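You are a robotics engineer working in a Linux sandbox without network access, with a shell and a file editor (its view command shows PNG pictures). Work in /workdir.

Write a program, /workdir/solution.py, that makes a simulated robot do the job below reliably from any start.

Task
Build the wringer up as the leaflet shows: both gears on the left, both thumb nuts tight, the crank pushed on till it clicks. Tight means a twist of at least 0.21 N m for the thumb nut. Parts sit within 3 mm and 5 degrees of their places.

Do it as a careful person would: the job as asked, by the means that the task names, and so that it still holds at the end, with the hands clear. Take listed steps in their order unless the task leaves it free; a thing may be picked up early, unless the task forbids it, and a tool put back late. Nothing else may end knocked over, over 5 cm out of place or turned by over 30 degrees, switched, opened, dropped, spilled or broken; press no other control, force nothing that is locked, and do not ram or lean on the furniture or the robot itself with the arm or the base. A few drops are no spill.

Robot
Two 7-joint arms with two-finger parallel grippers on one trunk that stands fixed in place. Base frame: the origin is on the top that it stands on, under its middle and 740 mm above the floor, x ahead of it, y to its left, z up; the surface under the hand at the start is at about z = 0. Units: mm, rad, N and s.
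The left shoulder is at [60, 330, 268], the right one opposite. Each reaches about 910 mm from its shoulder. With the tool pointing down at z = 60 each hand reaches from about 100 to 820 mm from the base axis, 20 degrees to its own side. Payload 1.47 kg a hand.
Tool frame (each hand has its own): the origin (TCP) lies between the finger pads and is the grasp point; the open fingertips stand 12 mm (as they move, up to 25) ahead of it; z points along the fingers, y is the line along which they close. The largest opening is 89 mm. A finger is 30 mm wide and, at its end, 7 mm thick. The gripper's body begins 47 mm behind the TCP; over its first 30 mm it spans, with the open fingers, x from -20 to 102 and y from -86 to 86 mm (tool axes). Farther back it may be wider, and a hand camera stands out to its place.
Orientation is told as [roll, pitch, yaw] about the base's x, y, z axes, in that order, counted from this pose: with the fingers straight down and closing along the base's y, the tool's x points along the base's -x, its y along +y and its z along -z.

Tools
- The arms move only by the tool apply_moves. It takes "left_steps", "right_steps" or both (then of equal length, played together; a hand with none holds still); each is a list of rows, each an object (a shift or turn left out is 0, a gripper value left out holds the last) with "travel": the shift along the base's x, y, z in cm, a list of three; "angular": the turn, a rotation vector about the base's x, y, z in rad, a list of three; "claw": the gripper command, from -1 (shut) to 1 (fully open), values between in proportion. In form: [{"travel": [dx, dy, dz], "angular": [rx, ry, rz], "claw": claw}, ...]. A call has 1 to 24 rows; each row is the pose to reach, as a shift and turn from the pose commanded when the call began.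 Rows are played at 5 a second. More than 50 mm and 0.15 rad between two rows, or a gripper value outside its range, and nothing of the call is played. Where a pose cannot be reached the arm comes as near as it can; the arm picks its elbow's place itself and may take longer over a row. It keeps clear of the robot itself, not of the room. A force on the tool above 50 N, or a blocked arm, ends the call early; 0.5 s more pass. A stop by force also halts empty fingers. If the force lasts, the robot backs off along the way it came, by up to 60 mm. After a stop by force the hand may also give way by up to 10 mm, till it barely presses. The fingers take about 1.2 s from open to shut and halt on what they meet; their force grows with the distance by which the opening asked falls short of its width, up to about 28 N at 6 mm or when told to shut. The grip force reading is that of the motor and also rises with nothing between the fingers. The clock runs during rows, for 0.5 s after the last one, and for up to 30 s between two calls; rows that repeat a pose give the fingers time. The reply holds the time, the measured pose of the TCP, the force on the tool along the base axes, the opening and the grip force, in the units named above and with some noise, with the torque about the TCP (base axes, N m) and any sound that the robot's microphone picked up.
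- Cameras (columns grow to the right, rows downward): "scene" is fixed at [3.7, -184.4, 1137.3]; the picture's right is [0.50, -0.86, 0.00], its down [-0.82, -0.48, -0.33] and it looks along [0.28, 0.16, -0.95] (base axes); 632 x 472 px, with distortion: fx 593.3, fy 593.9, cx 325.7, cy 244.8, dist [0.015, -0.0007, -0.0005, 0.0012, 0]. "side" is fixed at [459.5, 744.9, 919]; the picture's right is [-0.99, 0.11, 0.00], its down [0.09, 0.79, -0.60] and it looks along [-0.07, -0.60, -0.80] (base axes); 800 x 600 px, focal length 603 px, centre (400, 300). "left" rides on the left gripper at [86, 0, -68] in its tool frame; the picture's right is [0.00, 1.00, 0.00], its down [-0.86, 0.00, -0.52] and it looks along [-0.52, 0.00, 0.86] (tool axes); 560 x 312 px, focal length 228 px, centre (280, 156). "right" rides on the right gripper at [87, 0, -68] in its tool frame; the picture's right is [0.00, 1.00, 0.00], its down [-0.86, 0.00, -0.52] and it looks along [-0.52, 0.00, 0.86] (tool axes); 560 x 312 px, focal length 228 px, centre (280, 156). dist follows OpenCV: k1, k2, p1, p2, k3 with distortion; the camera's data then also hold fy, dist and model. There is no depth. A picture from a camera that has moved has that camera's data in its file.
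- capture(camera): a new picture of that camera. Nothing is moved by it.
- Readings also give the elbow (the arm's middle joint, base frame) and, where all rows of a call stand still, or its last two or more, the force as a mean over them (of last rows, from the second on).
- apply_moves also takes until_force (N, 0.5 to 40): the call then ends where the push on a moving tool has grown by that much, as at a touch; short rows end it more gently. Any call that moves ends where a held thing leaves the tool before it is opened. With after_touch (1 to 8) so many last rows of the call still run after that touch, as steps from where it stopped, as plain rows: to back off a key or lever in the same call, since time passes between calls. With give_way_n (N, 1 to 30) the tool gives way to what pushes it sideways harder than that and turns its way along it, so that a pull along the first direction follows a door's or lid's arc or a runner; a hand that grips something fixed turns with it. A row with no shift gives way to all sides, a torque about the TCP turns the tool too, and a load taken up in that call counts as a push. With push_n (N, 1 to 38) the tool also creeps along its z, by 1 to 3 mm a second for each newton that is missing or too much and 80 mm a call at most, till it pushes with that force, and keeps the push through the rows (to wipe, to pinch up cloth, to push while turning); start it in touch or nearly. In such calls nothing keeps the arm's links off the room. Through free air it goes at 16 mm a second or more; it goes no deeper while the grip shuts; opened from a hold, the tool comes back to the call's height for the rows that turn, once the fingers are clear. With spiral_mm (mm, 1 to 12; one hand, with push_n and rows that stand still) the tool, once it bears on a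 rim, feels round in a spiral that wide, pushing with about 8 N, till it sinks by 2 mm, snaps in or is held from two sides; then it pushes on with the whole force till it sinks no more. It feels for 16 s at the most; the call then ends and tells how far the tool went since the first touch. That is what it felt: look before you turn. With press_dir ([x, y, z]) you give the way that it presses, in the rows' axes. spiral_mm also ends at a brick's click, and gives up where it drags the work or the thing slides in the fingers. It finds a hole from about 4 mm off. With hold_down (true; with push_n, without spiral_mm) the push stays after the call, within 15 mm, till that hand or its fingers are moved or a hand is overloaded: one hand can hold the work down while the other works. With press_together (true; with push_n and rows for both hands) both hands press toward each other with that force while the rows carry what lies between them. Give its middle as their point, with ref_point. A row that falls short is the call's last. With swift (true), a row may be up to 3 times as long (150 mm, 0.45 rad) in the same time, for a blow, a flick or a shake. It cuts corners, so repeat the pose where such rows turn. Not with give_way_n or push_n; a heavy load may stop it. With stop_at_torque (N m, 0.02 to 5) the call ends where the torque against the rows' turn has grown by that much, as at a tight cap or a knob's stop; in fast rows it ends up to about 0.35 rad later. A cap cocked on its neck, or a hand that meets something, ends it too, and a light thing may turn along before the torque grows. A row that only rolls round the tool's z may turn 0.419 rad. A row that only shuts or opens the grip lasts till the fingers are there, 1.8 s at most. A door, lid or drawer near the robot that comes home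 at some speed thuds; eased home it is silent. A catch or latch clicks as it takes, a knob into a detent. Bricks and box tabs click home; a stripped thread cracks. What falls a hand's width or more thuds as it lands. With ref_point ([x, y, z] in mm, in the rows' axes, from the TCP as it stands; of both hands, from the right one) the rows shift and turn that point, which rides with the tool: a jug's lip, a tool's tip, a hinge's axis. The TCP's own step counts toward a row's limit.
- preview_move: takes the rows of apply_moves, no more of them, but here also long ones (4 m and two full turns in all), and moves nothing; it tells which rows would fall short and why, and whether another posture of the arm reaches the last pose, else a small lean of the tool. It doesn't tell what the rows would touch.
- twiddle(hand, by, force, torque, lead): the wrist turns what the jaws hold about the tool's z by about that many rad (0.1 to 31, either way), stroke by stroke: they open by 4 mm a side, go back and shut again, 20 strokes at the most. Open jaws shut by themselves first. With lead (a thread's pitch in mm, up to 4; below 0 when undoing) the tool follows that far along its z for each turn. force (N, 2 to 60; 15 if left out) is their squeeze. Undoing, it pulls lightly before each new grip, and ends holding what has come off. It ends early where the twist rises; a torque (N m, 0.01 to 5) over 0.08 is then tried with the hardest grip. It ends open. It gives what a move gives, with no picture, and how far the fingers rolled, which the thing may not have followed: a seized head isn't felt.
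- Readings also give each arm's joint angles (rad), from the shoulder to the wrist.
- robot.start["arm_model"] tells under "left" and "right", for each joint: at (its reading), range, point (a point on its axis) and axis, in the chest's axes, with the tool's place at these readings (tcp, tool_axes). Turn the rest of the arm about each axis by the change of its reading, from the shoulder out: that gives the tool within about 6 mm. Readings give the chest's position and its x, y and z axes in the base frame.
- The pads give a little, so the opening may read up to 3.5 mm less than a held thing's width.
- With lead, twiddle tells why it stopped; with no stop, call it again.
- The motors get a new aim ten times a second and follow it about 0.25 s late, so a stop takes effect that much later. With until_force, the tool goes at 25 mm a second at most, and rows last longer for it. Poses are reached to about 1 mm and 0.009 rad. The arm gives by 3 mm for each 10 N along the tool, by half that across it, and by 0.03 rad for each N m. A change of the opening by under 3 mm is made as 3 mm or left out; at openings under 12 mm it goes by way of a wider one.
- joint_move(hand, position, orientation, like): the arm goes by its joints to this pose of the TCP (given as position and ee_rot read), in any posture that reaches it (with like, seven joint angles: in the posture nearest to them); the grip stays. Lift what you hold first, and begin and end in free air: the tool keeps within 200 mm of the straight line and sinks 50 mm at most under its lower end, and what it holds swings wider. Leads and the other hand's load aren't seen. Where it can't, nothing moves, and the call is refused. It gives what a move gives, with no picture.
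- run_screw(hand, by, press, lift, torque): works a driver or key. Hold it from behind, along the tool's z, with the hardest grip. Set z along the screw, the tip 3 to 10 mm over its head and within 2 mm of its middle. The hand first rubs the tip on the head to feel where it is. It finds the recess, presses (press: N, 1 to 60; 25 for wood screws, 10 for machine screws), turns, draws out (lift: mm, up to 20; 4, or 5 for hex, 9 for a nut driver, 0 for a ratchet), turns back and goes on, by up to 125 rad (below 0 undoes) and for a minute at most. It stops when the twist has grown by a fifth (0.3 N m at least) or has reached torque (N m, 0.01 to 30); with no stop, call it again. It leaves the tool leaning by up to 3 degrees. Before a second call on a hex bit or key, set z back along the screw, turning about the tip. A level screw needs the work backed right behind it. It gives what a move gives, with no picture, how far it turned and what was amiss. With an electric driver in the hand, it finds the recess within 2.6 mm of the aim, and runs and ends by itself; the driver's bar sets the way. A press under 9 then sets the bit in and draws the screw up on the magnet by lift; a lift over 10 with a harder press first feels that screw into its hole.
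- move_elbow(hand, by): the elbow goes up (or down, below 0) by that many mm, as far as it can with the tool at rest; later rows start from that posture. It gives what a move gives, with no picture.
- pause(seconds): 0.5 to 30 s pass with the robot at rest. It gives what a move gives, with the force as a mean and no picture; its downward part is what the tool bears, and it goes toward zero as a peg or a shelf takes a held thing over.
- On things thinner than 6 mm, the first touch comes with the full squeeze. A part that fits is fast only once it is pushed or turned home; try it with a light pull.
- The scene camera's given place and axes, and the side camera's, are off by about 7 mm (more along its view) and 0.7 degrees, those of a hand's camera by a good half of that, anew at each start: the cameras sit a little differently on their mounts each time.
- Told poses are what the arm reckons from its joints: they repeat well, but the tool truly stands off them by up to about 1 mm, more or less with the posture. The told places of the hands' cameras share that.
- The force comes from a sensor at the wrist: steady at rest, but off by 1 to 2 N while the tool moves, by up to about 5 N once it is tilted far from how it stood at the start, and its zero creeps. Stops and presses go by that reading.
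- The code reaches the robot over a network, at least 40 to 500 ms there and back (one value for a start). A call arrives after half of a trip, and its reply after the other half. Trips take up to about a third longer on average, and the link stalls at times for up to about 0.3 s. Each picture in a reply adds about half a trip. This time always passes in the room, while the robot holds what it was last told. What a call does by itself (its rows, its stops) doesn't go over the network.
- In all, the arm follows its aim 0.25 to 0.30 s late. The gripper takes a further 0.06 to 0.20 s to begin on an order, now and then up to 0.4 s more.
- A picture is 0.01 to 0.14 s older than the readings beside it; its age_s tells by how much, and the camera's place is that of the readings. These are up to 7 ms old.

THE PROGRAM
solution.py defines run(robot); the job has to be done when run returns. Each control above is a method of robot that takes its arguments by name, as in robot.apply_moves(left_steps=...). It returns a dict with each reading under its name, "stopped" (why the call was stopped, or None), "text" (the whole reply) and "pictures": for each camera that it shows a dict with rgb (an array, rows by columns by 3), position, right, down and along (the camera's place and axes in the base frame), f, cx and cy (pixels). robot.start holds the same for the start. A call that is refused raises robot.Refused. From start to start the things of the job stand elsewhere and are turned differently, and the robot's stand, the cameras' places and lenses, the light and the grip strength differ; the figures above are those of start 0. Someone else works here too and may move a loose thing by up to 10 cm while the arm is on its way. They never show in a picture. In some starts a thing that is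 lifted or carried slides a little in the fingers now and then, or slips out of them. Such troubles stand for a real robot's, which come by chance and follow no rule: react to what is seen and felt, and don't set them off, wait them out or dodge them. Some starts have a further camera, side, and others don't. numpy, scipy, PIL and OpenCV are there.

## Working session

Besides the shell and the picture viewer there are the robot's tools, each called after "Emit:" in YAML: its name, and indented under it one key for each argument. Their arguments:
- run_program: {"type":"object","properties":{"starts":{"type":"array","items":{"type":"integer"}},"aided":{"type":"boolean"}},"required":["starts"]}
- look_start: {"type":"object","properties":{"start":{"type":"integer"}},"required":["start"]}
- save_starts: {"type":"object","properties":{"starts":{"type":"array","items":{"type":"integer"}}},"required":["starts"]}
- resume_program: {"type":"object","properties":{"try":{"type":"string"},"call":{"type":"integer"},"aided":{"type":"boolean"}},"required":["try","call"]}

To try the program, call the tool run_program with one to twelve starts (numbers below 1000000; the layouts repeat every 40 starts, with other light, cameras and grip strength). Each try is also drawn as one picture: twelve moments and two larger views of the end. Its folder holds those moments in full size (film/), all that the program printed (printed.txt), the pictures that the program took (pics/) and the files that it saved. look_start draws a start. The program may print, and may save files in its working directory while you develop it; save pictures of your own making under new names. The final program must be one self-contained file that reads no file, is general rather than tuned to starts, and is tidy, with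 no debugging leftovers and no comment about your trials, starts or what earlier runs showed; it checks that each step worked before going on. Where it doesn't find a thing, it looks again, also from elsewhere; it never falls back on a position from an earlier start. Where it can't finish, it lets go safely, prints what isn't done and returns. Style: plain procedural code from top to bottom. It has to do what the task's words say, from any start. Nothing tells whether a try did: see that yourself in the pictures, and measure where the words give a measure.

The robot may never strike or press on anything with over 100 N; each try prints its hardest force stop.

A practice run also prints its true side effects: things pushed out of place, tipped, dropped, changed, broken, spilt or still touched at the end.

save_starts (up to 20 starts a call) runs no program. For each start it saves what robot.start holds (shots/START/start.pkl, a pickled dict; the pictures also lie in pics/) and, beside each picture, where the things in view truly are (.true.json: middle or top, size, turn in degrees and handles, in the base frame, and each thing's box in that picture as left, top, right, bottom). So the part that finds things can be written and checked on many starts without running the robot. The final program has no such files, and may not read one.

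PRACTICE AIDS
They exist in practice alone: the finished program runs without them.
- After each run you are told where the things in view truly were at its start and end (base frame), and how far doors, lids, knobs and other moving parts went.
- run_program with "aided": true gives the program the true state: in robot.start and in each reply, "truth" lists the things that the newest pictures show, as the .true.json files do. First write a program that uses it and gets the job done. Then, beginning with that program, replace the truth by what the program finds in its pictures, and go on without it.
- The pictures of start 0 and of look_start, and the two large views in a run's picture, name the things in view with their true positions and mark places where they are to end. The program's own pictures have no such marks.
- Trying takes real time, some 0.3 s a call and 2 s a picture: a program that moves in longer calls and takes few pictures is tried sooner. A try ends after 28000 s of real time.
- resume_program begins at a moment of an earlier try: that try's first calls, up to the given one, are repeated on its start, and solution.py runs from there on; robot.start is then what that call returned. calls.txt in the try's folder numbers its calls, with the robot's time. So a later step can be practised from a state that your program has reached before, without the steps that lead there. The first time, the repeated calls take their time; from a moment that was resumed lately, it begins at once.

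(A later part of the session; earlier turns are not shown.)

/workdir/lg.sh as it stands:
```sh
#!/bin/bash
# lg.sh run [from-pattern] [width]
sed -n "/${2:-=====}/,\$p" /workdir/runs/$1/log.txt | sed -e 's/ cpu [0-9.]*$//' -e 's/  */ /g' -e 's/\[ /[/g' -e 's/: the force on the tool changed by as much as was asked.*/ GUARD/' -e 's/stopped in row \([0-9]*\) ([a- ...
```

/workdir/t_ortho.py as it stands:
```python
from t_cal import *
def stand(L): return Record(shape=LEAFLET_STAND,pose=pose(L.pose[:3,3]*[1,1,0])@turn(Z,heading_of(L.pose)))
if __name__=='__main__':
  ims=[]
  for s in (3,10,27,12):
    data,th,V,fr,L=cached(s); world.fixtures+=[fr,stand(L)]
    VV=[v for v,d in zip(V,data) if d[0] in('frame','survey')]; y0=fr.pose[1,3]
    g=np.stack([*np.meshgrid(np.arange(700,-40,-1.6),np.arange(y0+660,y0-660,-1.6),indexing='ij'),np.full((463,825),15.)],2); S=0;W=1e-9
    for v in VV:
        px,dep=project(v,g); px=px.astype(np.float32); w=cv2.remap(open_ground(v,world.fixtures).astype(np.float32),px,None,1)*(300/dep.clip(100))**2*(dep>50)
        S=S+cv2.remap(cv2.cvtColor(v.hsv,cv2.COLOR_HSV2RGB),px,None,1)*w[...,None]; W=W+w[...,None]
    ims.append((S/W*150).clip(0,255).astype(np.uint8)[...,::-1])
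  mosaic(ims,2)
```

```bash
cd /workdir; cat src/40_see.py
```

```text
# ---------------------------------------------------------------- pictures

# Hue and its leeway in degrees, and the saturation from which a colour counts, against the table's grey.
COLOURS = {GREEN: (135, 36, 0.22), BRASS: (36, 16, 0.36), BLUE: (222, 24, 0.34), RED: (5, 11, 0.45),
           ORANGE: (19, 8, 0.5), TAN: (31, 9, 0.36), CREAM: (44, 22, 0.12)}
KINDRED = {BRASS, TAN, CREAM, ORANGE}, {WHITE, CREAM}, {RED, ORANGE}, {BLUE}
OPPONENTS = np.array([[0.25, 0.25, 0.25], [1.2, -1.2, 0], [0.5, 0.5, -1]], np.float32).T


def told_camera(picture):
    return pose(picture["position"], squared_up([picture["right"], picture["down"], picture["along"]]))


def outlook(hand, *moves):
    """Where a hand's camera is and what of the robot stands before it, now or after moves of hands to joints."""
    stance = {side: joints_of(side) for side in HANDS}
    tools, widths = {side: tool_of(side) for side in HANDS}, {side: opening_of(side) for side in HANDS}
    for side, joints in moves:
        stance[side], tools[side] = joints, tool_poses(world.arms[side], joints[None])[0]
        widths[side] = widths[side] if world.load[side] else WIDE_OPEN
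    arms = [placed_balls(side, stance[side][None], np.zeros((0, 4))) for side in HANDS]
    return Record(hand=hand, tool=tools[hand], camera=tools[hand] @ world.lenses[hand] @ world.mounts[hand],
                  **world.optics[hand],
                  screens=[Record(shape=gripper(round(widths[side]), side != hand), pose=tools[side])
                           for side in HANDS],
                  balls=np.vstack([np.column_stack([points[0], radii]) for points, radii in arms]))


def make_view(hand, picture):
    """The outlook with its picture, whose colours are set against the table's grey."""
    rgb = cv2.GaussianBlur(picture["rgb"].astype(np.float32), (0, 0), 0.7) + 2
    level = rgb.mean(2)
    grey = (np.abs(np.log(rgb / level[..., None])).max(2) < 0.16) & (level > 60) & (rgb.max(2) < 245)
    if grey.sum() > 500:
        rgb = rgb / np.median(rgb[grey & (level >= np.median(level[grey]))], 0)
    else:
        rgb = rgb / np.percentile(level, 80)
    view = outlook(hand)
    view.told = told_camera(picture)
    view.camera = view.told @ world.mounts[hand]
    view.hsv, view.opponent, view.likeness = cv2.cvtColor(np.float32(rgb), cv2.COLOR_RGB2HSV), rgb @ OPPONENTS, {}
    view.glare = np.clip(level / 25 - 7.9, 0, 1) * np.clip(view.hsv[..., 2] * 8 - 9, 0, 1)
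    return view


def snap(*hands):
    act("pause", seconds=0.5)
    return [make_view(hand, world.robot.capture(camera=hand)["pictures"][hand]) for hand in hands]


def likeness(view, tint):
    """From 0 to 1, how well each pixel suits a tint."""
    if tint not in view.likeness:
        hue, saturation, value = view.hsv.transpose(2, 0, 1)
        if tint in COLOURS:
            wanted, leeway, least = COLOURS[tint]
            off = ((hue - wanted + 180) % 360 - 180) / leeway
            suits = np.exp(-off ** 4) * np.clip(saturation / least * 1.4 - 0.8, 0, 1) * np.clip(value * 14 - 0.8, 0, 1)
        else:
            suits = np.clip(value * 5 - 0.8, 0, 1)
        if tint in (BRASS, RED, TAN, CREAM):
            suits = np.maximum(suits, view.glare)
        if tint in (STEEL, CREAM, WHITE):
            suits = suits * np.clip(5 - saturation * 10, 0, 1)
        view.likeness[tint] = (np.clip(2 - value * 3, 0, 1) if tint == DARK else suits).astype(np.float32)
    return view.likeness[tint]


def project(view, points):
    local = carry(invert(view.camera), points)
    depth = np.maximum(local[..., 2], 1e-3)
    return local[..., :2] / depth[..., None] * view.focal + view.centre, depth


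def on_level(view, pixels, height):
    """Where the rays through these pixels come down to a height."""
    rays = np.column_stack([(pixels - view.centre) / view.focal, np.ones(len(pixels))]) @ view.camera[:3, :3].T
    eye = view.camera[:3, 3]
    return eye + rays * ((eye[2] - height) / np.maximum(-rays[:, 2], 1e-3))[:, None]


def sample(image, pixels):
    return map_coordinates(image, [pixels[..., 1], pixels[..., 0]], order=1, mode="nearest")


def warp(image, pixels, border=cv2.BORDER_CONSTANT):
    return cv2.remap(np.float32(image), np.float32(pixels), None, cv2.INTER_LINEAR, borderMode=border)


def in_sight(view, points, things, rim=4):
    """Which points lie in the picture with neither the robot nor one of the things before them."""
    pixels, depth = project(view, points)
    seen = (depth > 25) & (pixels > rim).all(1) & (pixels < view.size - 1 - rim).all(1)
    eye = view.camera[:3, 3]
    for grow, group in ((0.8, view.screens), (-0.2, things)):
        for thing in group:
            back = invert(thing.pose)
            seen[seen] = ~blocked(thing.shape, carry(back, eye), carry(back, points[seen]), grow)
    rays, centres = points[seen] - eye, view.balls[:, :3] - eye
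    length = np.linalg.norm(rays, axis=1, keepdims=True)
    along = np.clip(rays @ centres.T / length, 0, length)
    seen[seen] = ((centres ** 2).sum(1) - along * (2 * rays @ centres.T / length - along)
                  > (view.balls[:, 3] + 4) ** 2).all(1)
    return seen


# ---------------------------------------------------------------- fitting solids to edges

def visible_edges(view, thing, others, spacing=2.5):
    """Points along the edges of a thing that the view shows, with their normals in the picture."""
    shape, eye = thing.shape, carry(invert(thing.pose), view.camera[:3, 3])
    rows = np.vstack([creases(shape), limbs(shape, eye)])
    pixel = np.linalg.norm(rows[:, :3] - eye, axis=1) / view.focal
    rows = rows[np.diff(np.floor(np.cumsum(np.minimum(EDGE_STEP / pixel / spacing, 1))), prepend=0) > 0]
    rows = rows[in_sight(view, carry(thing.pose, rows[:, :3]), [thing, *others])]
    rays = rows[:, :3] - eye
    across = np.cross(unit(rays), rows[:, 3:6])
    weight = np.linalg.norm(across, axis=1)
    across = unit(across * np.sign((across * rows[:, 6:9]).sum(1, keepdims=True)))
    pixel = np.linalg.norm(rays, axis=1, keepdims=True) / view.focal
    contour, near_contour = (~blocked(shape, eye, eye + 3 * (rays + across * step), 0) for step in (0.3, 3 * pixel))
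    use = (contour | ~near_contour) & (weight > 0.25)
    points = carry(thing.pose, rows[use, :3])
    pixels, depth = project(view, points)
    along = unit(project(view, points + 0.1 * rows[use, 3:6] @ thing.pose[:3, :3].T)[0] - pixels)
    normal = along[:, ::-1] * [1, -1]
    outward = project(view, points + 0.1 * across[use] @ thing.pose[:3, :3].T)[0] - pixels
    normal *= np.sign((normal * outward).sum(1, keepdims=True))
    slope = np.column_stack([normal * view.focal, -(normal * (pixels - view.centre)).sum(1)]) / depth[:, None]
    return Record(points=points, pixels=pixels, normal=normal, slope=slope @ view.camera[:3, :3].T,
                  tint=rows[use, 9].astype(int), contour=contour[use],
                  weight=weight[use] * np.where(contour[use], 1, 0.5) * np.clip(EDGE_STEP / pixel[use, 0] / 2, 1, 2))


def edge_profiles(view, edges, reach):
    """For steps along each normal: where exactly an edge peaks there, and how much it looks like the thing's."""
    steps = np.arange(-reach - 2, reach + 2.1, 0.5)
    pixels = edges.pixels[:, None] + steps[:, None] * edges.normal[:, None]
    colour = np.stack([sample(view.opponent[..., channel], pixels) for channel in range(3)], 2)
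    suits = np.zeros(pixels.shape[:2])
    for tint in set(edges.tint):
        suits[edges.tint == tint] = sample(likeness(view, tint), pixels[edges.tint == tint])
    change = np.linalg.norm(colour[:, 4:-2] - colour[:, 2:-4], axis=2)
    before, here, after = change[:, :-2], change[:, 1:-1], change[:, 2:]
    inner, outer = suits[:, :-8], suits[:, 8:]
    lone = (edges.contour & (edges.tint != WHITE) & (edges.tint != STEEL))[:, None]
    strength = here / np.clip(colour[:, 4:-4, 0] + 0.3, 0.5, 1)
    strength = np.clip(strength / 0.08 - 0.2, 0, 1) * (0.7 + 0.3 * np.minimum(strength / 0.25, 1))
    merit = (here >= before) & (here > after)
    merit = merit * strength * np.minimum(1.3 * inner, 1) * (1 - 0.6 * outer * lone)
    return steps[4:-4] + 0.25 * (before - after) / np.minimum(before - 2 * here + after, -1e-6), merit


def twist_rows(edges, pivot):
    """How far each edge point moves in the picture for a shift and a turn in the pivot's axes."""
    axes = pivot[:3, :3]
    return np.hstack([edges.slope @ axes, np.cross(edges.points - pivot[:3, 3], edges.slope) @ axes])


def leeway(mm, degrees):
    return np.concatenate([np.broadcast_to(mm, 3), np.radians(np.broadcast_to(degrees, 3))])


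def fit(views, thing, spread, reaches, pivot=None, anchors=(), others=(), view_spread=(0.05, 0.01),
        mount_spread=(0.01, 0.005)):
    """Moves a thing, the hands and their cameras, each within its spread, till the edges suit the pictures.

    spread holds in the pivot's axes. The anchors stand still and lend their edges; the others only hide.
    A thing in a hand goes with that hand's view. Gives the thing's pose, the share of its outline that
    the pictures bear out, its uncertainty and the corrections of the cameras' mounts.
    """
    pivot = pose(middle(thing)) if pivot is None else pivot
    spreads = np.concatenate([spread] + [leeway(*mount_spread)] * 2 + [leeway(*view_spread)] * len(views))
    change = np.zeros((len(spreads) // 6, 6))
    links = [[(3 + index, view.tool), (1 + HANDS.index(view.hand), view.camera)] for index, view in enumerate(views)]
    own_links = [link[0] for link, view in zip(links, views) if view.hand == getattr(thing, "hand", None)][-1:]
    own_links.append((0, pivot))

    def moved(start, chain):
        for block, about in chain[::-1]:
            start = nudge(about, change[block]) @ invert(about) @ start
        return start

    for reach in reaches:
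        now = Record(shape=thing.shape, pose=moved(thing.pose, own_links))
        rows, found, merit, weight, outline = [], [], [], [], []
        for view, chain in zip(views, links):
            view = Record(**{**vars(view), "camera": moved(view.camera, chain)})
            for subject in (now, *anchors):
                edges = visible_edges(view, subject, [one for one in (now, *anchors, *others) if one is not subject],
                                      2.5 if subject is now else 5)
                block_rows = np.zeros((len(edges.points), *change.shape))
                for sign, (block, about) in [(-1, link) for link in chain] + [(1, link) for link in own_links]:
                    if sign < 0 or subject is now:
                        block_rows[:, block] += sign * twist_rows(edges, about)
                places, merits = edge_profiles(view, edges, reach)
                rows.append(block_rows.reshape(-1, len(spreads)))
                found.append(places)
                merit.append(merits)
                weight.append(edges.weight * np.where(edges.tint == STEEL, 0.4, 1))
                outline.append(edges.contour * np.where(edges.tint == thing.shape.tint[0], 1, 0.5) * (subject is now))
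        rows, found, merit, weight, outline = map(np.concatenate, (rows, found, merit, weight, outline))
        step, every = np.zeros(len(spreads)), np.arange(len(rows))
        for width in reach * np.array([0.6, 0.5, 0.4, 0.3]):
            scores = merit * np.exp(-0.5 * ((found - (rows @ step)[:, None]) / width) ** 2)
            best = scores.argmax(1)
            weighted = rows.T * (weight * scores[every, best] / max(width, 0.8) ** 2)
            information = weighted @ rows + np.diag(spreads ** -2.0)
            step = np.linalg.solve(information, weighted @ found[every, best] - change.ravel() / spreads ** 2)
        change += step.reshape(-1, 6)
    borne = (merit * (np.abs(found - (rows @ step)[:, None]) < 1.2)).max(1, initial=0)
    return Record(pose=moved(thing.pose, own_links), support=np.minimum(borne / 0.5, 1) @ outline / (outline.sum() + 2),
                  seen=outline.sum(), doubt=np.sqrt(np.diag(np.linalg.inv(information))[:6]),
                  mounts={hand: nudge(np.eye(4), change[1 + index]) for index, hand in enumerate(HANDS)})


# ---------------------------------------------------------------- finding things

def rested(kind, down, height=0):
    """The pose of a kind that lies with this direction down, its middle over the origin."""
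    axis = np.cross(down, -Z)
    tilt = turn(unit(axis) if axis.any() else Y, np.degrees(np.arccos(np.clip(down @ -Z, -1, 1))))
    points = carry(tilt, hulls(kind.shape).reshape(-1, 3))
    centre = carry(tilt, (kind.shape.low + kind.shape.high) / 2)
    return shift(-centre[0], -centre[1], height - points[:, 2].min()) @ tilt


def shows_alike(view, points, tint):
    """Which rays to these points first meet a known thing that could be taken for a tint."""
    alike = np.zeros(len(points), bool)
    for thing in sorted([part for part in world.parts if part.sure] + [world.leaflet], key=lambda one: middle(one)[2]):
        back = invert(thing.pose)
        hit = blocked(thing.shape, carry(back, view.camera[:3, 3]), carry(back, points), 1.5)
        alike[hit] = thing is world.leaflet or any({tint, thing.shape.tint[0]} <= group for group in KINDRED)
    return alike


def open_ground(view, things, level=0, tint=None, within=950):
    """The pixels that show a level with nothing known before it, nor anything like a tint behind it."""
    columns, lines = np.meshgrid(*(np.arange(1.5, size, 4) for size in view.size))
    pixels = np.column_stack([columns.ravel(), lines.ravel()])
    points = on_level(view, pixels, level + 11)
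    free = in_sight(view, points, things, 0) & (np.linalg.norm(points - view.camera[:3, 3], axis=1) < within)
    if level:
        free[free] = ~shows_alike(view, on_level(view, pixels[free], 0), tint)
    return cv2.resize(free.reshape(lines.shape).astype(np.float32), tuple(view.size)) > 0.99


def brightness(view, tint):
    """A picture in which things of a tint stand out as bright."""
    if tint in (WHITE, CREAM):
        pale = np.log(view.hsv[..., 2] + 0.15) * 2.5 + likeness(view, CREAM) * 0.3
        return pale - 2 * (1 - likeness(view, WHITE))
    return likeness(view, tint)


def outline_match(view, kind, free, place, lies, slide):
    """Slides each way to lie over the level around a place; gives for each the best score and its pose.

    The score is the share of the outline that lies on a step up to the kind's colour.
    """
    eye, size = view.camera[:3, 3], np.linalg.norm(kind.shape.high - kind.shape.low)
    cell = max(project(view, place)[1] / view.focal * 0.8, size / 90)
    pieces = hulls(kind.shape)[kind.shape.tint == kind.tint]
    outlines = []
    for lie in lies:
        rays = carry(shift(*place[:2]) @ lie, pieces) - eye
        outlines.append((eye + rays * (place[2] - eye[2]) / np.minimum(rays[..., 2:], -20) - place)[..., :2] / cell)
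    half, margin = int(min(np.abs(outlines).max(), 120)) + 2, int(slide / cell) + 1
    grid = np.arange(-half - margin, half + margin + 1) * cell
    pixels = project(view, place + np.stack([*np.meshgrid(grid, grid), np.zeros((len(grid),) * 2)], 2))[0]
    flat, known = warp(brightness(view, kind.tint), pixels, cv2.BORDER_REPLICATE), warp(free, pixels)
    down, right = np.gradient(cv2.GaussianBlur(flat, (0, 0), 0.8))
    scale = known / np.maximum(np.hypot(down, right), 0.14)
    flux = -np.gradient(down * scale, axis=0) - np.gradient(right * scale, axis=1)
    filled = (np.clip(flat, 0, 1) - 1) * known if kind.tint in COLOURS and kind.tint != CREAM else 0 * flat
    results = []
    for lie, outline in zip(lies, outlines):
        stencil = np.zeros((2 * half + 1,) * 2, np.uint8)
        for piece in outline:
            cv2.fillConvexPoly(stencil, cv2.convexHull(np.round((piece + half) * 16).astype(np.int32)), 1, shift=4)
        stencil = cv2.GaussianBlur(stencil.astype(np.float32), (0, 0), 0.6)
        length = np.hypot(*np.gradient(stencil)).sum() + 1
        scores = cv2.matchTemplate(flux / length + filled / (stencil.sum() + 1), stencil, cv2.TM_CCORR)
        line, column = np.unravel_index(scores.argmax(), scores.shape)
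        results.append((float(scores.max()), shift(*place[:2] + (np.array([column, line]) - margin) * cell) @ lie))
    return results


def detect(view, kind, free, near, lie, angles, slide):
    """The best score and pose of a thing of this kind that lies so near a place."""
    found = shift(*near[:2]) @ lie
    for turns, reach in ((angles, slide), ((-6, -3, 0, 3, 6) if len(angles) > 1 else (0,), 8)):
        place = middle(Record(shape=kind.shape, pose=found))
        lies = [turn(Z, angle) @ shift(*-place[:2]) @ found for angle in turns]
        score, found = max(outline_match(view, kind, free, place, lies, reach), key=lambda one: one[0])
    return score, found


def search_upright(views, kind, xs, ys):
    """Tries a large thing at each place of a grid, facing the robot, and fits it where its edges step most."""
    rows = creases(kind.shape)
    rows = rows[rows[:, 9] == kind.tint]
    rows = rows[::len(rows) // 90]
    pairs = np.stack([rows[:, :3] - 7 * rows[:, 6:9], rows[:, :3] + 7 * rows[:, 6:9]])
    grid = np.array([(x, y, 0) for x in xs for y in ys], np.float32)
    images = [np.pad(np.where(open_ground(view, [], within=1e9), brightness(view, kind.tint), np.nan), 1,
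                     constant_values=np.nan) for view in views]
    best = -np.inf, None
    for angle in range(-12, 13, 3):
        lie, total = turn(Z, angle) @ rested(kind, kind.rests[0]), 0
        for view, image in zip(views, images):
            pixels = project(view, carry(lie, pairs)[:, :, None] + grid)[0]
            pixels = np.clip(pixels + 1.5, 0, view.size + 1).astype(int)
            inner, outer = image[pixels[..., 1], pixels[..., 0]]
            total = total + np.nansum(np.clip(inner - outer, -0.5, 0.5), 0)
        best = max(best, (total.max(), pose(grid[total.argmax()]) @ lie), key=lambda one: one[0])
    return fit(views, Record(shape=kind.shape, pose=best[1]), leeway((10, 10, 1), (0.2, 0.2, 3)), (6, 4, 3, 2),
               mount_spread=(2, 0.3))


def plan_look(target, reach, span, aside_of):
    """Plans for a steep, clear view of the ground within span of the target, well aside of some views."""
    ground = target + span * np.array([X, Y, -X, -Y, 0 * X])
    plans = []
    for farther, dip in ((1, 80), (1, 62), (1.3, 80), (1, 48), (1.3, 60), (1.6, 72), (1.5, 42)):
        for plan in aims("left", target, [(reach * farther, dip)]) + aims("right", target, [(reach * farther, dip)]):
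            view = outlook(plan.hand, (plan.hand, plan.track[0]))
            view.screens = [view.screens[HANDS.index(plan.hand)]]
            if all(unit(target - other.camera[:3, 3]) @ view.camera[:3, 2] < 0.86 for other in aside_of):
                plan.hidden = 1 - in_sight(view, ground, tall_things()).mean()
                plan.cost += 4 * plan.hidden + farther - dip / 40
                plans.append(plan)
        if any(plan.hidden == 0 for plan in plans):
            break
    return sorted(plans, key=effort)
```

```bash
cd /workdir; ls runs | tr '\n' ' '; echo; for d in runs/02[1-4]_*; do grep -H -B1 -A0 "left the .* hand" $d/log.txt | sed -e 's/runs\///' -e 's/\/log.txt//' | cut -c1-260; done
```

```text
003_start0 004_start0 005_start27 006_start0 007_start9 008_start10 008_start12 008_start27 008_start3 009_start0 009_start8 010_start0 010_start8 011_start0 012_start0 012_start10 012_start12 012_start8 013_start0 013_start10 013_start27 013_start34 013_start38 013_start8 014_start13 014_start20 014_start27 014_start30 014_start35 014_start9 015_start0 015_start16 015_start27 015_start30 015_start34 015_start8 016_start34 017_start40 017_start43 017_start45 017_start46 017_start50 017_start53 018_start41 018_start42 018_start44 018_start47 018_start48 018_start49 019_start43 020_start101 020_start102 020_start103 020_start104 020_start106 020_start108 021_start51 021_start54 021_start55 021_start57 021_start58 021_start59 021_start65 021_start69 021_start71 021_start72 021_start73 021_start76 022_start65 023_start59 024_start105 024_start111 024_start112 024_start113 024_start116 024_start60 024_start67 024_start77 024_start79 024_start91 024_start95 024_start97 
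021_start51-[598 1411]    joint_move left [453.4, 85.1, 170.1] [-1.9, -4.5, 0.3] 9.4 | stopped (left hand): the held thing left the tool; the commanded pose is now the measured one
021_start51:[598 1412] PRINT far feed board: the feed board left the left hand
--
021_start51-[623 1459]    apply_moves right [455.6, 40.8, 40.9] [0.5, 0.4, -0.4] 22.0 | stopped in row 7 (right hand): the held thing left the tool; the commanded pose is now the measured one
021_start51:[623 1462] PRINT far feed board: the feed board left the right hand
021_start58-[185 392]    apply_moves left [316.4, -159.7, 137.2] [0.4, -0.3, -0.5] 0.0 | stopped in row 5 (left hand): the held thing left the tool; the commanded pose is now the measured one
021_start58:[185 393] PRINT left bearing fork: the bearing fork left the left hand
--
021_start58-[760 1895]    apply_moves right [377.8, 253.0, 117.7] [-0.7, 0.7, 0.3] 0.0 | stopped in row 5 (right hand): the held thing left the tool; the commanded pose is now the measured one
021_start58:[760 1896] PRINT crank: the crank left the right hand
021_start65-[211 434]    apply_moves right [368.8, -439.8, 146.7] [-0.7, 0.6, 0.1] 0.0 | stopped in row 5 (right hand): the held thing left the tool; the commanded pose is now the measured one
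021_start65:[211 435] PRINT right bearing fork: the bearing fork left the right hand
--
021_start65-[650 1388]    joint_move right [259.8, -537.9, 151.6] [-0.5, -1.5, 2.5] 0.0 | stopped (right hand): the held thing left the tool; the commanded pose is now the measured one
021_start65:[650 1389] PRINT right thumb nut: the thumb nut left the right hand
--
021_start65-[710 1502]    joint_move right [360.7, -491.1, 277.3] [-0.3, -0.9, -0.6] 0.0 | heard: thud / stopped (right hand): the held thing left the tool; the commanded pose is now the measured one
021_start65:[710 1503] PRINT right thumb nut: the thumb nut left the right hand
--
021_start65-[844 1819]    apply_moves right [398.2, -360.6, 227.7] [-0.8, -0.5, -0.2] 0.0 | stopped in row 7 (right hand): the held thing left the tool; the commanded pose is now the measured one
021_start65:[844 1821] PRINT right thumb nut: the thumb nut left the right hand
021_start69-[787 1714]    apply_moves left [547.2, 321.7, 99.1] [0.5, -0.3, -0.5] 0.0 | stopped in row 5 (left hand): the held thing left the tool; the commanded pose is now the measured one
021_start69:[787 1715] PRINT crank: the crank left the left hand
021_start71-[209 391]    joint_move right [256.3, 139.1, 272.6] [0.0, -0.5, 0.9] 0.0 | heard: thud / stopped (right hand): the held thing left the tool; the commanded pose is now the measured one
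021_start71:[209 394] PRINT left bearing fork: the bearing fork left the right hand
--
021_start71-[296 564]    apply_moves right [173.8, 143.1, 83.2] [-0.4, -0.1, -0.4] 0.0 | stopped in row 3 (right hand): the held thing left the tool; the commanded pose is now the measured one
021_start71:[296 566] PRINT right bearing fork: the bearing fork left the right hand
--
021_start71-[317 604]    apply_moves right [172.8, 141.2, 82.8] [-0.3, -0.5, -0.2] 0.0 | stopped in row 3 (right hand): the held thing left the tool; the commanded pose is now the measured one
021_start71:[317 606] PRINT right bearing fork: the bearing fork left the right hand
--
021_start71-[601 1081]    joint_move right [325.8, -46.1, 240.2] [-0.6, 0.1, -0.5] 0.0 | heard: thud / stopped (right hand): the held thing left the tool; the commanded pose is now the measured one
021_start71:[601 1083] PRINT right spring: the pressure spring left the right hand
024_start105-[739 1614]    joint_move right [432.9, -440.0, 119.1] [-3.0, -1.5, -0.7] 0.0 | stopped (right hand): the held thing left the tool; the commanded pose is now the measured one
024_start105:[739 1616] PRINT crank: the crank left the right hand
024_start112-[397 714]    apply_moves right [331.4, -436.4, 96.1] [0.4, 0.0, 0.2] 0.0 | stopped in row 4 (right hand): the held thing left the tool; the commanded pose is now the measured one
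024_start112:[397 715] PRINT right pressure block: the pressure block left the right hand
--
024_start112-[554 946]    joint_move right [402.6, -604.1, 143.7] [1.3, 2.2, 0.8] 0.0 | heard: thud / stopped (right hand): the held thing left the tool; the commanded pose is now the measured one
024_start112:[554 948] PRINT left thumb nut: the thumb nut left the right hand
024_start116-[388 882]    pause right [339.6, 209.4, 242.7] [-0.2, 0.6, 0.4] 0.0 | heard: thud
024_start116:[388 884] PRINT left pressure block: the pressure block left the right hand
--
024_start116-[690 1881]    apply_moves left [259.2, 99.8, 147.3] [-0.3, -0.4, -0.1] 13.6 | stopped in row 4 (left hand): the held thing left the tool; the commanded pose is now the measured one
024_start116:[690 1883] PRINT near feed board: the feed board left the left hand
024_start60-[552 936]    joint_move right [322.6, 75.0, 232.3] [-4.6, 3.1, 0.8] 29.6 | stopped (right hand): the held thing left the tool; the commanded pose is now the measured one
024_start60:[552 938] PRINT top bar: the top bar left the right hand
024_start91-[333 621]    joint_move right [432.2, 24.4, 216.1] [-4.4, 4.1, 0.3] 0.0 | heard: thud / stopped (right hand): the held thing left the tool; the commanded pose is now the measured one
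024_start91:[333 623] PRINT left pressure block: the pressure block left the right hand
024_start97-[173 345]    apply_moves right [379.8, 40.8, 158.3] [0.4, 0.2, 0.0] 0.0 | heard: thud / stopped in row 10 (right hand): the held thing left the tool; the commanded pose is now the measured one
024_start97:[173 349] PRINT drip pan: the drip pan left the right hand
--
024_start97-[233 477]    apply_moves left [298.8, 63.2, 205.4] [0.3, 0.2, -0.2] 0.0 | heard: thud / stopped in row 12 (left hand): the held thing left the tool; the commanded pose is now the measured one
024_start97:[233 480] PRINT drip pan: the drip pan left the left hand
--
024_start97-[833 1862]    joint_move left [577.4, 413.2, 131.7] [0.8, -1.5, 0.2] 0.0 | heard: thud, thud / stopped (left hand): the held thing left the tool; the commanded pose is now the measured one
024_start97:[833 1864] PRINT crank: the crank left the left handgrep: runs/022_start65/log.txt: No such file or directory
grep: runs/023_start59/log.txt: No such file or directory
```

```bash
cd /workdir; ./lg.sh 024_start67 "===== right spring" 330 | head -40; cat lib.py t_plan.py
```

```text
[449 909] ===== right spring
[449 909] plan_relay True
[459 945] examine 0.89 [-0.3 -0.4 -0. ]
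[460 945] am left [80.9, -225.9, 55.0] [1.6, 1.2, -1.7] 32.3 | left hand out of reach, approached as far as the arm can: row 2 (row 2: the arm would meet the robot's body; short by 5.0 mm and 0.0 rad)
[460 947] PRINT right spring: the left hand does not reach the pressure spring
[462 950] ===== right spring
[462 950] plan_relay True
[472 985] examine 0.91 [0.1 -0.3 0.1]
[473 985] am right [81.3, -226.7, 56.7] [1.8, 2.2, 1.5] 31.9 | right hand out of reach, approached as far as the arm can: row 2 (row 2: the arm would meet the robot's body; short by 7.0 mm and 0.0 rad)
[473 987] PRINT right spring: the right hand does not reach the pressure spring
[475 990] ===== right spring
[475 990] plan_relay True
[478 1011] route none
[478 1011] route none
[486 1031] examine 0.94 [0.1 -0.6 -0.2]
[487 1031] am left [69.9, -235.7, 56.2] [0.6, 0.8, -0.5] 27.7 | left hand out of reach, approached as far as the arm can: row 3 (row 3: the arm would meet the robot's body; short by 10.0 mm and 0.0 rad)
[487 1033] PRINT right spring: the left hand does not reach the pressure spring
[489 1037] ===== right spring
[489 1037] plan_relay True
[497 1066] examine 0.93 [0.2 -0.3 0.1]
[498 1066] am left [79.9, -227.6, 73.6] [1.5, 0.8, -0.8] 32.3 | left hand out of reach, approached as far as the arm can: row 1 (row 1: the arm would meet the robot's body; short by 9.0 mm and 0.0 rad)
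[498 1068] PRINT right spring: the left hand does not reach the pressure spring
[500 1071] ===== right spring
[500 1071] plan_relay True
[508 1098] examine 0.77 [-1.1 -1.7 -0.2]
[509 1098] am left [79.9, -228.5, 66.8] [1.4, 0.6, -1.1] 27.7 | left hand out of reach, approached as far as the arm can: row 1 (row 1: the arm would meet the robot's body; short by 3.0 mm and 0.0 rad)
[509 1099] PRINT right spring: the left hand does not reach the pressure spring
[511 1102] ===== right spring
[511 1102] plan_relay True
[519 1132] examine 0.95 [-0.1 -0.3 0. ]
[520 1132] am left [80.4, -225.6, 54.1] [1.7, 1.0, -1.6] 32.3 | left hand out of reach, approached as far as the arm can: row 2 (row 2: the arm would meet the robot's body; short by 4.0 mm and 0.0 rad)
[520 1134] PRINT right spring: the left hand does not reach the pressure spring
[522 1138] ===== right spring
[522 1138] plan_relay True
[530 1165] examine 0.95 [0. 0.4 0.1]
[531 1165] am left [69.3, -240.3, 58.0] [0.2, 0.4, -0.3] 24.3 | left hand out of reach, approached as far as the arm can: row 2 (row 2: the arm would meet the robot's body; short by 4.0 mm and 0.0 rad)
[531 1167] PRINT right spring: the left hand does not reach the pressure spring
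[533 1169] am left [69.0, -238.7, 83.3] [0.2, 0.2, -0.4] 24.3 | left hand out of reach, approached as far as the arm can: row 1 (row 1: the arm would meet the other arm; short by 7.0 mm and 0.0 rad)
[533 1170] ===== right spring
[533 1170] plan_relay True
# loads the source modules into one namespace for offline work
import glob,pickle,json,sys,os,time
import numpy as np
np.set_printoptions(suppress=True,precision=2,linewidth=200)
for _f in sorted(glob.glob('/workdir/src/[0-9]*.py')): exec(compile(open(_f).read(),_f,'exec'))
NAMES={k.name:k for k in KINDS}; NAMES['crank handle']=CRANK
def truth(s):
    th={}
    for f in glob.glob(f'/workdir/shots/{s}/pics/*.true.json'):
        for t in json.load(open(f))['things']: th[(t['name'],tuple(t['centre']))]=t
    return list(th.values())
def start(s): return pickle.load(open(f'/workdir/shots/{s}/start.pkl','rb'))
def true_pose(t):
    n=t['name']; c=np.array(t['centre']); a=t['yaw']
    if n=='leaflet': return pose([*c[:2],0])@turn(Z,a+90)@shift(-96.5)
    k=NAMES[n]
    if k in(DRIVEN,TOP): return pose(c)@turn(Z,a+180)@shift(0,4.5 if k is DRIVEN else -4)
    if k is CRANK: return pose(c)@turn(Z,a)@shift(-35,35)@turn(Y,-90)
    return pose([*c[:2],t['foot_top_z'][0]])@turn(Z,a+90)
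from t_ortho import *
def scene(s):
    st=start(s); wake_up(Record(start=st)); th=truth(s)
    for f in glob.glob(f'runs/008_start{s}/data.pkl'): th=pickle.load(open(f,'rb'))[2]
    lf=next(t for t in th if t['name']=='leaflet'); dr=next(t for t in th if t['name']=='driven roller')
    x,y=round(dr['centre'][0]+90,-1),round(dr['centre'][1]-311,-1)
    world.frame=Record(shape=FRAME.shape,pose=shift(x,y)); world.leaflet=Record(shape=LEAFLET_STAND,pose=true_pose(lf)@turn(Y,28))
    world.fixtures+=[world.frame,world.leaflet]; world.unknown=[Record(shape=solid([box(220,1200,y+q*WORK_SPAN,y+q*2000,0,270,DARK) for q in (1,)]),pose=np.eye(4))]
    c=map_cells(0); world.table=(c[...,0]<700)&(c[...,1]>y-490)
    world.parts=[new_part(k) for k in KINDS for _ in range(k.count)]
    for t in th:
        if t['name'] in NAMES:
            p=true_pose(t)
            if t['name']=='feed board' and t.get('tilt',0)>15: p=pose(t['centre'])@turn(Y,-t['tilt'])@shift(z=-4)
            claim(new_part(NAMES[t['name']],p))
def deg(pl): return f'{np.degrees(np.arccos(min(-pl.path[0][2,2],1))):.0f}'
def dry(st,spares):
    "the planning of fetch without the robot"
    offers=[(h,hold,pl) for h in HANDS for hold in st.kind.grasps if (pl:=fittings(h,hold,st))]
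    if not offers: return spares[0],f'NOOFFER({st.name})'
    o=''; t1=time.time()
    for left in (3,2,1,0):
        ch=[(*pr,p) for p in spares if (pr:=plan_transfer(p,p.pose,offers))]; best=min(ch,key=lambda c:c[0],default=None)
        if left and not is_handy(best,offers):
            pr,p=next(((pr,p) for p in spares if (pr:=plan_relay(p,offers))),(None,None))
            if not pr and best is None: pr,p=next(((pr,p) for p in spares if (pr:=plan_rescue(p))),(None,None)); o+='X'*bool(pr)
            if pr:
                o+=f'R{pr[0].hand[0]}[{pr[0].cost:.1f} g{min(column_gap(np.array(pr[0].path)).min(),99):.0f}]{deg(pr[0])}/{deg(pr[1])}>'; o+=f'h{pr[0].hold.lift}' if pr[0].hold.lift else ''; p.pose=shift(z=-pr[0].hold.lift)@pr[1].lie; continue
        if best is None: return spares[0],o+f'FAIL({st.name})'
        g=column_gap(np.array(best[1].path)).min()
        return best[3],o+f'{best[1].hand[0]}{best[0]:.1f}'+(f'(g{g:.0f})' if g<18 else '')+(f':{time.time()-t1:.0f}s' if time.time()-t1>8 else '')
if __name__=='__main__':
  for s in map(int,sys.argv[1:]):
    try: scene(s)
    except StopIteration: continue
    out=[]; t0=time.time()
    for st in STEPS:
        spares=[p for p in world.parts if p.kind is st.kind and not p.fitted and p.sure]
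        if not spares: out.append('?'); continue
        p,o=dry(st,spares); out.append(o)
        p.fitted=True; p.pose=world.frame.pose@st.seat
    print(s,world.frame.pose[:2,3],' '.join(out),round(time.time()-t0),flush=True)
```

```bash
cd /workdir; ls runs/024_start91; sed -n 318,340p runs/024_start91/calls.txt | cut -c1-260; grep -H "FAILED" runs/0{17,18,19,20}_*/log.txt | cut -c1-200; grep -c DROP runs/0{17,18,19,20}_*/log.txt
```

```text
calls.txt
ck_00_135.bin
ck_01_172.bin
ck_02_204.bin
ck_03_243.bin
ck_04_280.bin
ck_05_318.bin
ck_05_333.bin
ck_06_1067.bin
ck_06_402.bin
ck_06_443.bin
ck_06_485.bin
ck_06_514.bin
ck_06_650.bin
ck_06_679.bin
ck_06_709.bin
ck_06_741.bin
ck_06_784.bin
ck_06_823.bin
ck_06_851.bin
ck_06_893.bin
ck_06_921.bin
ck_06_961.bin
film
film.png
log.txt
pics
printed.txt
shots.pkl
solution.py
318 597.4 s capture
319 600.7 s apply_moves
320 603.4 s joint_move
321 605.0 s joint_move
322 606.1 s pause
323 606.2 s capture
324 608.7 s apply_moves
325 609.8 s pause
326 609.9 s capture
327 611.7 s apply_moves
328 612.9 s apply_moves
329 614.5 s apply_moves
330 615.9 s apply_moves
331 617.6 s apply_moves
332 620.8 s joint_move
333 623.2 s joint_move
334 626.5 s joint_move
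335 628.7 s apply_moves
336 629.8 s pause
337 629.9 s capture
338 631.9 s joint_move
339 633.0 s pause
340 633.1 s capture
runs/017_start40/log.txt:[1142 2502] FAILED right thumb nut the right thumb nut could not be fitted
runs/017_start43/log.txt:[605 1099] FAILED top roller the top roller could not be fitted
runs/017_start43/log.txt:[1667 3236] FAILED right spring the right spring could not be fitted
runs/017_start43/log.txt:[2754 5505] FAILED right thumb nut the right thumb nut could not be fitted
runs/017_start43/log.txt:[3327 6542] FAILED crank the crank could not be fitted
runs/017_start45/log.txt:[886 1560] FAILED right spring the right spring could not be fitted
runs/017_start45/log.txt:[1044 1856] FAILED right thumb nut the right thumb nut could not be fitted
runs/017_start45/log.txt:[1270 2212] FAILED crank the crank could not be fitted
runs/017_start46/log.txt:[366 730] FAILED right bearing fork the right bearing fork could not be fitted
runs/017_start46/log.txt:[497 990] FAILED driven roller the driven roller could not be fitted
runs/017_start46/log.txt:[613 1224] FAILED top roller the top roller could not be fitted
runs/017_start46/log.txt:[1306 2577] FAILED far feed board the far feed board could not be fitted
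runs/017_start50/log.txt:[390 768] FAILED right bearing fork the right bearing fork could not be fitted
runs/017_start50/log.txt:[722 1483] FAILED driven roller the driven roller could not be fitted
runs/017_start50/log.txt:[967 2002] FAILED top roller the top roller could not be fitted
runs/017_start50/log.txt:[1358 2767] FAILED right spring the right spring could not be fitted
runs/017_start50/log.txt:[1664 3363] FAILED right thumb nut the right thumb nut could not be fitted
runs/017_start53/log.txt:[386 687] FAILED right bearing fork the right bearing fork could not be fitted
runs/017_start53/log.txt:[735 1324] FAILED top roller the top roller could not be fitted
runs/017_start53/log.txt:[1926 3504] FAILED crank the crank could not be fitted
runs/020_start101/log.txt:[745 1409] FAILED right pressure block the right pressure block could not be fitted
runs/020_start102/log.txt:[535 1234] FAILED drip pan the drip pan could not be fitted
runs/020_start103/log.txt:[874 1693] FAILED left spring the left spring could not be fitted
runs/020_start103/log.txt:[2036 3946] FAILED crank the crank could not be fitted
runs/020_start104/log.txt:[758 1841] FAILED top roller the top roller could not be fitted
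runs/020_start106/log.txt:[1099 2170] FAILED right spring the right spring could not be fitted
runs/017_start40/log.txt:14
runs/017_start43/log.txt:15
runs/017_start45/log.txt:12
runs/017_start46/log.txt:14
runs/017_start50/log.txt:12
runs/017_start53/log.txt:14
runs/018_start41/log.txt:0
runs/018_start42/log.txt:0
runs/018_start44/log.txt:0
runs/018_start47/log.txt:0
runs/018_start48/log.txt:0
runs/018_start49/log.txt:0
runs/020_start101/log.txt:15
runs/020_start102/log.txt:1
runs/020_start103/log.txt:15
runs/020_start104/log.txt:2
runs/020_start106/log.txt:5
runs/020_start108/log.txt:8grep: runs/019_*/log.txt: No such file or directory
grep: runs/019_*/log.txt: No such file or directory
```

```bash
cd /workdir; cat t_drop.py t_fail.py t_route.py; ls shots | tr '\n' ' '
```

```text
from t_plan import *
EXTRA={'drip pan':[Z],'top bar':[X],'feed board':[X]}
def dropped(p,rng):
    k=p.kind; m=middle(p); goal=middle(world.frame)
    rests=list(k.rests if k is not BOARD else k.rests[:1])
    for _ in range(200):
        sh=rng.choice([0,0,rng.uniform(0,.3),rng.uniform(0,1)]); c=m+(goal-m)*sh+rng.normal(size=3)*rng.choice([25,60,100])
        i=rng.integers(len(rests)); lie=shift(*c[:2])@turn(Z,rng.uniform(0,360) if not is_large(k) or k is CRANK else heading_of(p.pose)+rng.normal()*40)@rested(k,rests[i])
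        b=balls(k.shape); pts=carry(shift(z=.6)@lie,b[:,:3])
        bases=[Record(shape=solid([rod(2,0,0,72,0,200,DARK)]),pose=shift(60,y)) for y in (330,-330)]
        if c[0]<690 and c[0]>0 and c[1]>world.frame.pose[1,3]-480 and c[1]<world.frame.pose[1,3]+540 and room(pts,b[:,3],obstacles(p)+world.racks+bases).min()>0: return lie,i
    return None,None
if __name__=='__main__':
  rng=np.random.default_rng(int(sys.argv[1])); 
  for s in map(int,sys.argv[2:]):
    try: scene(s)
    except StopIteration: continue
    for j,st in enumerate(STEPS):
        spares=[p for p in world.parts if p.kind is st.kind and not p.fitted and p.sure]
        if not spares: continue
        p=spares[0]; lie,i=dropped(p,rng)
        if lie is not None:
            p.pose=lie; m=middle(p); t=time.time(); b=balls(p.shape); g=room(carry(lie,b[:,:3])+[0,0,0],b[:,3]*0,[],0).min()
            near=min(np.min(distance(o.shape,carry(invert(o.pose),carry(lie,b[:,:3])))-b[:,3]) for o in obstacles(p)+world.racks)
            _,o=dry(st,[p]); print(s,j,p.kind.name.split()[-1],'rest',i,m[:2].round(),f'near {near:.0f} col {from_columns(m):.0f}',o,flush=True)
            if 'FAIL' in o: pickle.dump((s,j,lie),open(f'v/fail_{s}_{j}_{sys.argv[1]}.pkl','wb'))
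        p.fitted=True; p.pose=world.frame.pose@st.seat
from rp import *
import lib
from t_plan import dry,deg
CASES={'roller':('017_start43',605,4),'spring':('017_start43',1640,8),'nut':('017_start43',2729,11),'fork':('017_start46',366,2),'board':('017_start46',1306,13),'driven':('017_start46',497,3),'crank':('017_start43',3327,14),'nutb':('017_start45',1044,11)}
def case(name):
    run,n,si=CASES[name]; shots,marks=load(run); st=STEPS[si]
    m=[m for m in marks if m[1]>=n][0]; restore(m[2]); world.reading=[s for s in shots if s[0]<=n][-1][3]
    if name in('roller','fork','board','driven','crank','nutb'):
        m=[m for m in marks if m[1]<n and m[0]=='find_again'][-1]; restore(m[2])
    p=min([p for p in world.parts if p.kind is st.kind and not p.fitted],key=lambda p:p.sure); p.sure=True
    return st,p
if __name__=='__main__':
  for name in sys.argv[1:]:
    st,p=case(name); k=p.kind; print('##',name,middle(p),rv(p.pose),'racks',[r.pose[:3,3].round().tolist() for r in world.racks])
    offers=[(h,hold,pl) for h in HANDS for hold in k.grasps if (pl:=fittings(h,hold,st))]
    lying=-p.pose[2,:3]
    for resting in (rested(k,k.ready),rested(k,lying)):
        holds=list(loose_holds(k,p.pose,resting)); things=obstacles(p)+world.racks+world.unknown
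        fits=[h for h in holds if hand_fits(way_down(p.pose@h.pose),hand_balls(h.width+8),things,0)]
        tk=list(takes(p,holds,p.pose)); print('  holds',len(holds),'fit',len(fits),'takes',len(tk),'lies',len(list(free_lies(p,resting))))
    print('  ',dry(st,[p])[1])
from lib import *
def load(s,run='008'):
    data,am,th=pickle.load(open(f'runs/{run}_start{s}/data.pkl','rb'))
    st=start(s); world.robot=Record(start=st); wake_up(world.robot)
    return data,th
if __name__=='__main__':
  for s in (3,10,27,12):
    data,th=load(s)
    lf=next(t for t in th if t['name']=='leaflet'); dr=next(t for t in th if t['name']=='driven roller')
    world.fixtures+=[Record(shape=LEAFLET_STAND,pose=true_pose(lf)),Record(shape=FRAME.shape,pose=shift(dr['centre'][0]+90,dr['centre'][1]-312))]
    rng=np.random.default_rng(1); n=f=0; T=0;L=0
    for i in range(25):
        a,b=rng.choice(len(data),2,replace=False); h=data[a][1]
        if data[b][1]!=h: continue
        world.reading=dict(data[a][3]); world.reading[OTHER[h]+'_joint angles']=world.parking[OTHER[h]].track[0]
        t0=time.time(); g=np.array(data[b][3][h+'_joint angles']); r=route(h,g,[]); T+=time.time()-t0; n+=1
        if r is None: f+=1; print(s,h,joints_of(h),g, slack(h,np.array([joints_of(h),g]),hand_balls(89),obstacles(),25,other_arm(h)))
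        else: L+=len(r)
    print(s,n,f,T/n,L/(n-f))
0 1 10 11 12 13 14 15 16 17 18 19 2 20 21 22 23 24 25 26 27 28 29 3 30 31 32 33 34 35 36 37 38 39 4 5 6 7 8 9 
```

```bash
cd /workdir; cat ed.py; grep -l RESUME *.py *.sh; tail -5 runs/023_start59/solution.py | cut -c1-200; grep -n "^RESUME" runs/023_start59/solution.py | cut -c1-100; ls runs/024_start67 runs/024_start60 runs/024_start77| tr '\n' ' '; ./lg.sh 024_start60 "===== top bar" 230 | head -50
```

```text
def sub(p,*pairs):
    p=p if '.' in p else next(__import__('glob').iglob(f'/workdir/src/{p}*.py')); s=open(p).read()
    for a,b in zip(pairs[::2],pairs[1::2]):
        assert s.count(a)==1,(p,s.count(a),a[:70]); s=s.replace(a,b)
    open(p,'w').write(s)
def cut(p,start,end,new):
    "replace from the text start up to (not including) the text end"
    p=p if '.' in p else next(__import__('glob').iglob(f'/workdir/src/{p}*.py')); s=open(p).read()
    assert s.count(start)==1,(p,s.count(start),start); i=s.index(start); j=len(s) if end is None else s.index(end,i+1)
    open(p,'w').write(s[:i]+new+s[j:])
dev.py
solution.py
    r=robot.pause(seconds=0.5); print(r['right_position'],r['right_ee_rot'],r['right_gripper_width']); nut('held')
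    claw(42); robot.pause(seconds=2); nut('open')
    mv([3,0,0]); claw(0); nut('shut off centre'); claw(42); robot.pause(seconds=2); nut('open again'); mv([-3,0,0])
    for by in (6,20,20,20):
        r=robot.twiddle(hand='right',by=by,lead=1.25,torque=0.3); print(r['right_position'],r['right_gripper_width'],r['stopped'],r.get('fingers rolled')); nut('tw')
runs/024_start60: calls.txt ck_00_150.bin ck_01_188.bin ck_02_229.bin ck_03_263.bin ck_04_298.bin ck_05_335.bin ck_06_370.bin ck_07_439.bin ck_08_471.bin ck_09_1027.bin ck_09_1064.bin ck_09_1101.bin ck_09_536.bin ck_09_552.bin ck_09_643.bin ck_09_677.bin ck_09_706.bin ck_09_740.bin ck_09_777.bin ck_09_814.bin ck_09_851.bin ck_09_888.bin ck_09_922.bin ck_09_956.bin ck_09_990.bin film film.png log.txt pics printed.txt shots.pkl solution.py  runs/024_start67: calls.txt ck_00_132.bin ck_01_171.bin ck_02_204.bin ck_03_239.bin ck_04_272.bin ck_05_309.bin ck_06_349.bin ck_07_410.bin ck_08_449.bin ck_08_462.bin ck_08_475.bin ck_08_489.bin ck_08_500.bin ck_08_511.bin ck_08_522.bin ck_08_533.bin ck_08_546.bin ck_08_556.bin ck_08_569.bin ck_08_580.bin ck_08_592.bin ck_08_604.bin ck_08_615.bin ck_08_626.bin film film.png log.txt pics printed.txt shots.pkl solution.py  runs/024_start77: calls.txt ck_00_140.bin ck_01_173.bin ck_02_206.bin ck_03_237.bin ck_04_272.bin ck_05_306.bin ck_06_338.bin ck_07_403.bin ck_08_437.bin ck_09_469.bin ck_10_501.bin ck_11_545.bin ck_12_587.bin ck_13_622.bin ck_14_656.bin film film.png log.txt pics printed.txt shots.pkl solution.py [536 913] ===== top bar
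[544 924] examine 0.99 [0.1 -0.2 -0.1]
[549 932] pick_up top bar right sup 0.99 moved [-0. 0.3 -0. ] width 56.0 cost 0.2 lean 0
[552 936] joint_move right [322.6, 75.0, 232.3] [-4.6, 3.1, 0.8] 29.6 | stopped (right hand): the held thing left the tool; the commanded pose is now the measured one
[552 938] PRINT top bar: the top bar left the right hand
[552 938] ===== top bar
[560 951] identify 1 views at [462.5 42.1 0. ]: top bar 0.09 [510.4 39.9 5.1] up [-0. -0. 1.]
[563 953] identify 1 views at [462.5 82.1 0. ]: top bar 0.09 [497.6 51.9 17.1] up [0. 0. 1.]
[566 957] identify 1 views at [465. 2.1 0. ]: top bar 0.07 [505.4 39.3 17.1] up [0. 0. 1.]
[583 989] identify 1 views at [462.5 44.6 0. ]: top bar 0.09 [508.4 40. 5.1] up [-0. -0. 1.]
[586 992] identify 1 views at [462.5 4.6 0. ]: top bar 0.08 [507.6 35.9 5.1] up [0. -0. 1.]
[589 994] identify 1 views at [462.5 84.6 0. ]: top bar 0.08 [501.4 51. 17.1] up [0. -0. 1.]
[592 1009] identify 1 views at [457.5 44.6 12. ]: top bar 0.07 [498.3 42.4 17.1] up [0. 0. 1.]
[595 1012] identify 1 views at [457.5 84.6 12. ]: top bar 0.09 [488.9 51.8 17.1] up [0. -0. 1.]
[598 1015] identify 1 views at [455. 4.6 12. ]: top bar 0.13 [485.4 45.8 17.1] up [0. 0. 1.]
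[639 1085] identify 1 views at [467.5 44.6 0. ]: top bar 0.92 [467.7 45. 5.7] up [-0. 0. 1.]
[643 1093] identify 2 views at [467.5 44.6 0. ]: top bar 0.83 [467.9 45.2 5.3] up [-0. -0. 1.]
[643 1093] find_again top bar
[643 1093] plan_relay False
[643 1093] plan_rescue False
[643 1093] PRINT top bar: no way was found to bring the top bar to its place
[643 1093] ===== top bar
[649 1117] identify 1 views at [467.5 34.6 0. ]: top bar 0.08 [517.1 40.3 17.1] up [-0. -0. 1.]
[652 1121] identify 1 views at [467.5 -40.4 0. ]: top bar 0.27 [514.7 -46.7 17.1] up [0. 0. 1.]
[656 1130] identify 2 views at [467.5 -40.4 0. ]: top bar 0.23 [514.7 -46.1 5.4] up [0. -0. 1.]
[659 1138] identify 1 views at [467.5 -80.4 0. ]: top bar 0.19 [515. -44.4 17.1] up [0. -0. 1.]
[673 1169] identify 1 views at [467.5 39.6 0. ]: top bar 0.91 [467.5 45.3 5.3] up [-0. 0. 1.]
[677 1177] identify 2 views at [467.5 39.6 0. ]: top bar 0.83 [467.7 45.5 5.5] up [-0. -0. 1.]
[677 1177] find_again top bar
[677 1177] plan_relay False
[677 1177] plan_rescue False
[677 1177] PRINT top bar: no way was found to bring the top bar to its place
[677 1177] ===== top bar
[683 1203] identify 1 views at [467.5 34.6 0. ]: top bar 0.07 [516.3 41. 17.1] up [-0. 0. 1.]
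[686 1206] identify 1 views at [467.5 -12.9 0. ]: top bar 0.07 [513.9 31.2 17.1] up [-0. -0. 1.]
[689 1209] identify 1 views at [467.5 -52.9 0. ]: top bar 0.18 [515.1 -45.2 17.1] up [-0. 0. 1.]
[702 1236] identify 1 views at [465. 47.1 0. ]: top bar 0.89 [467.6 45.3 5.5] up [0. 0. 1.]
[706 1246] identify 2 views at [465. 47.1 0. ]: top bar 0.83 [467.8 45. 5.2] up [0. 0. 1.]
[706 1246] find_again top bar
[706 1246] plan_relay False
[706 1246] plan_rescue False
[706 1246] PRINT top bar: no way was found to bring the top bar to its place
[706 1246] ===== top bar
[712 1270] identify 1 views at [467.5 34.6 0. ]: top bar 0.08 [514.5 41.5 17.1] up [0. 0. 1.]
[715 1273] identify 1 views at [467.5 -42.9 0. ]: top bar 0.26 [514.7 -46.6 17.1] up [0. -0. 1.]
[719 1283] identify 2 views at [467.5 -42.9 0. ]: top bar 0.22 [514.7 -45.8 5.3] up [0. -0. 1.]
[722 1290] identify 1 views at [467.5 -82.9 0. ]: top bar 0.19 [515. -44.4 17.1] up [0. -0. 1.]
[736 1322] identify 1 views at [467.5 39.6 0. ]: top bar 0.91 [467.8 45.3 5.6] up [-0. 0. 1.]
[740 1330] identify 2 views at [467.5 39.6 0. ]: top bar 0.82 [467.8 45.4 5.3] up [-0. -0. 1.]
[740 1330] find_again top bar
```

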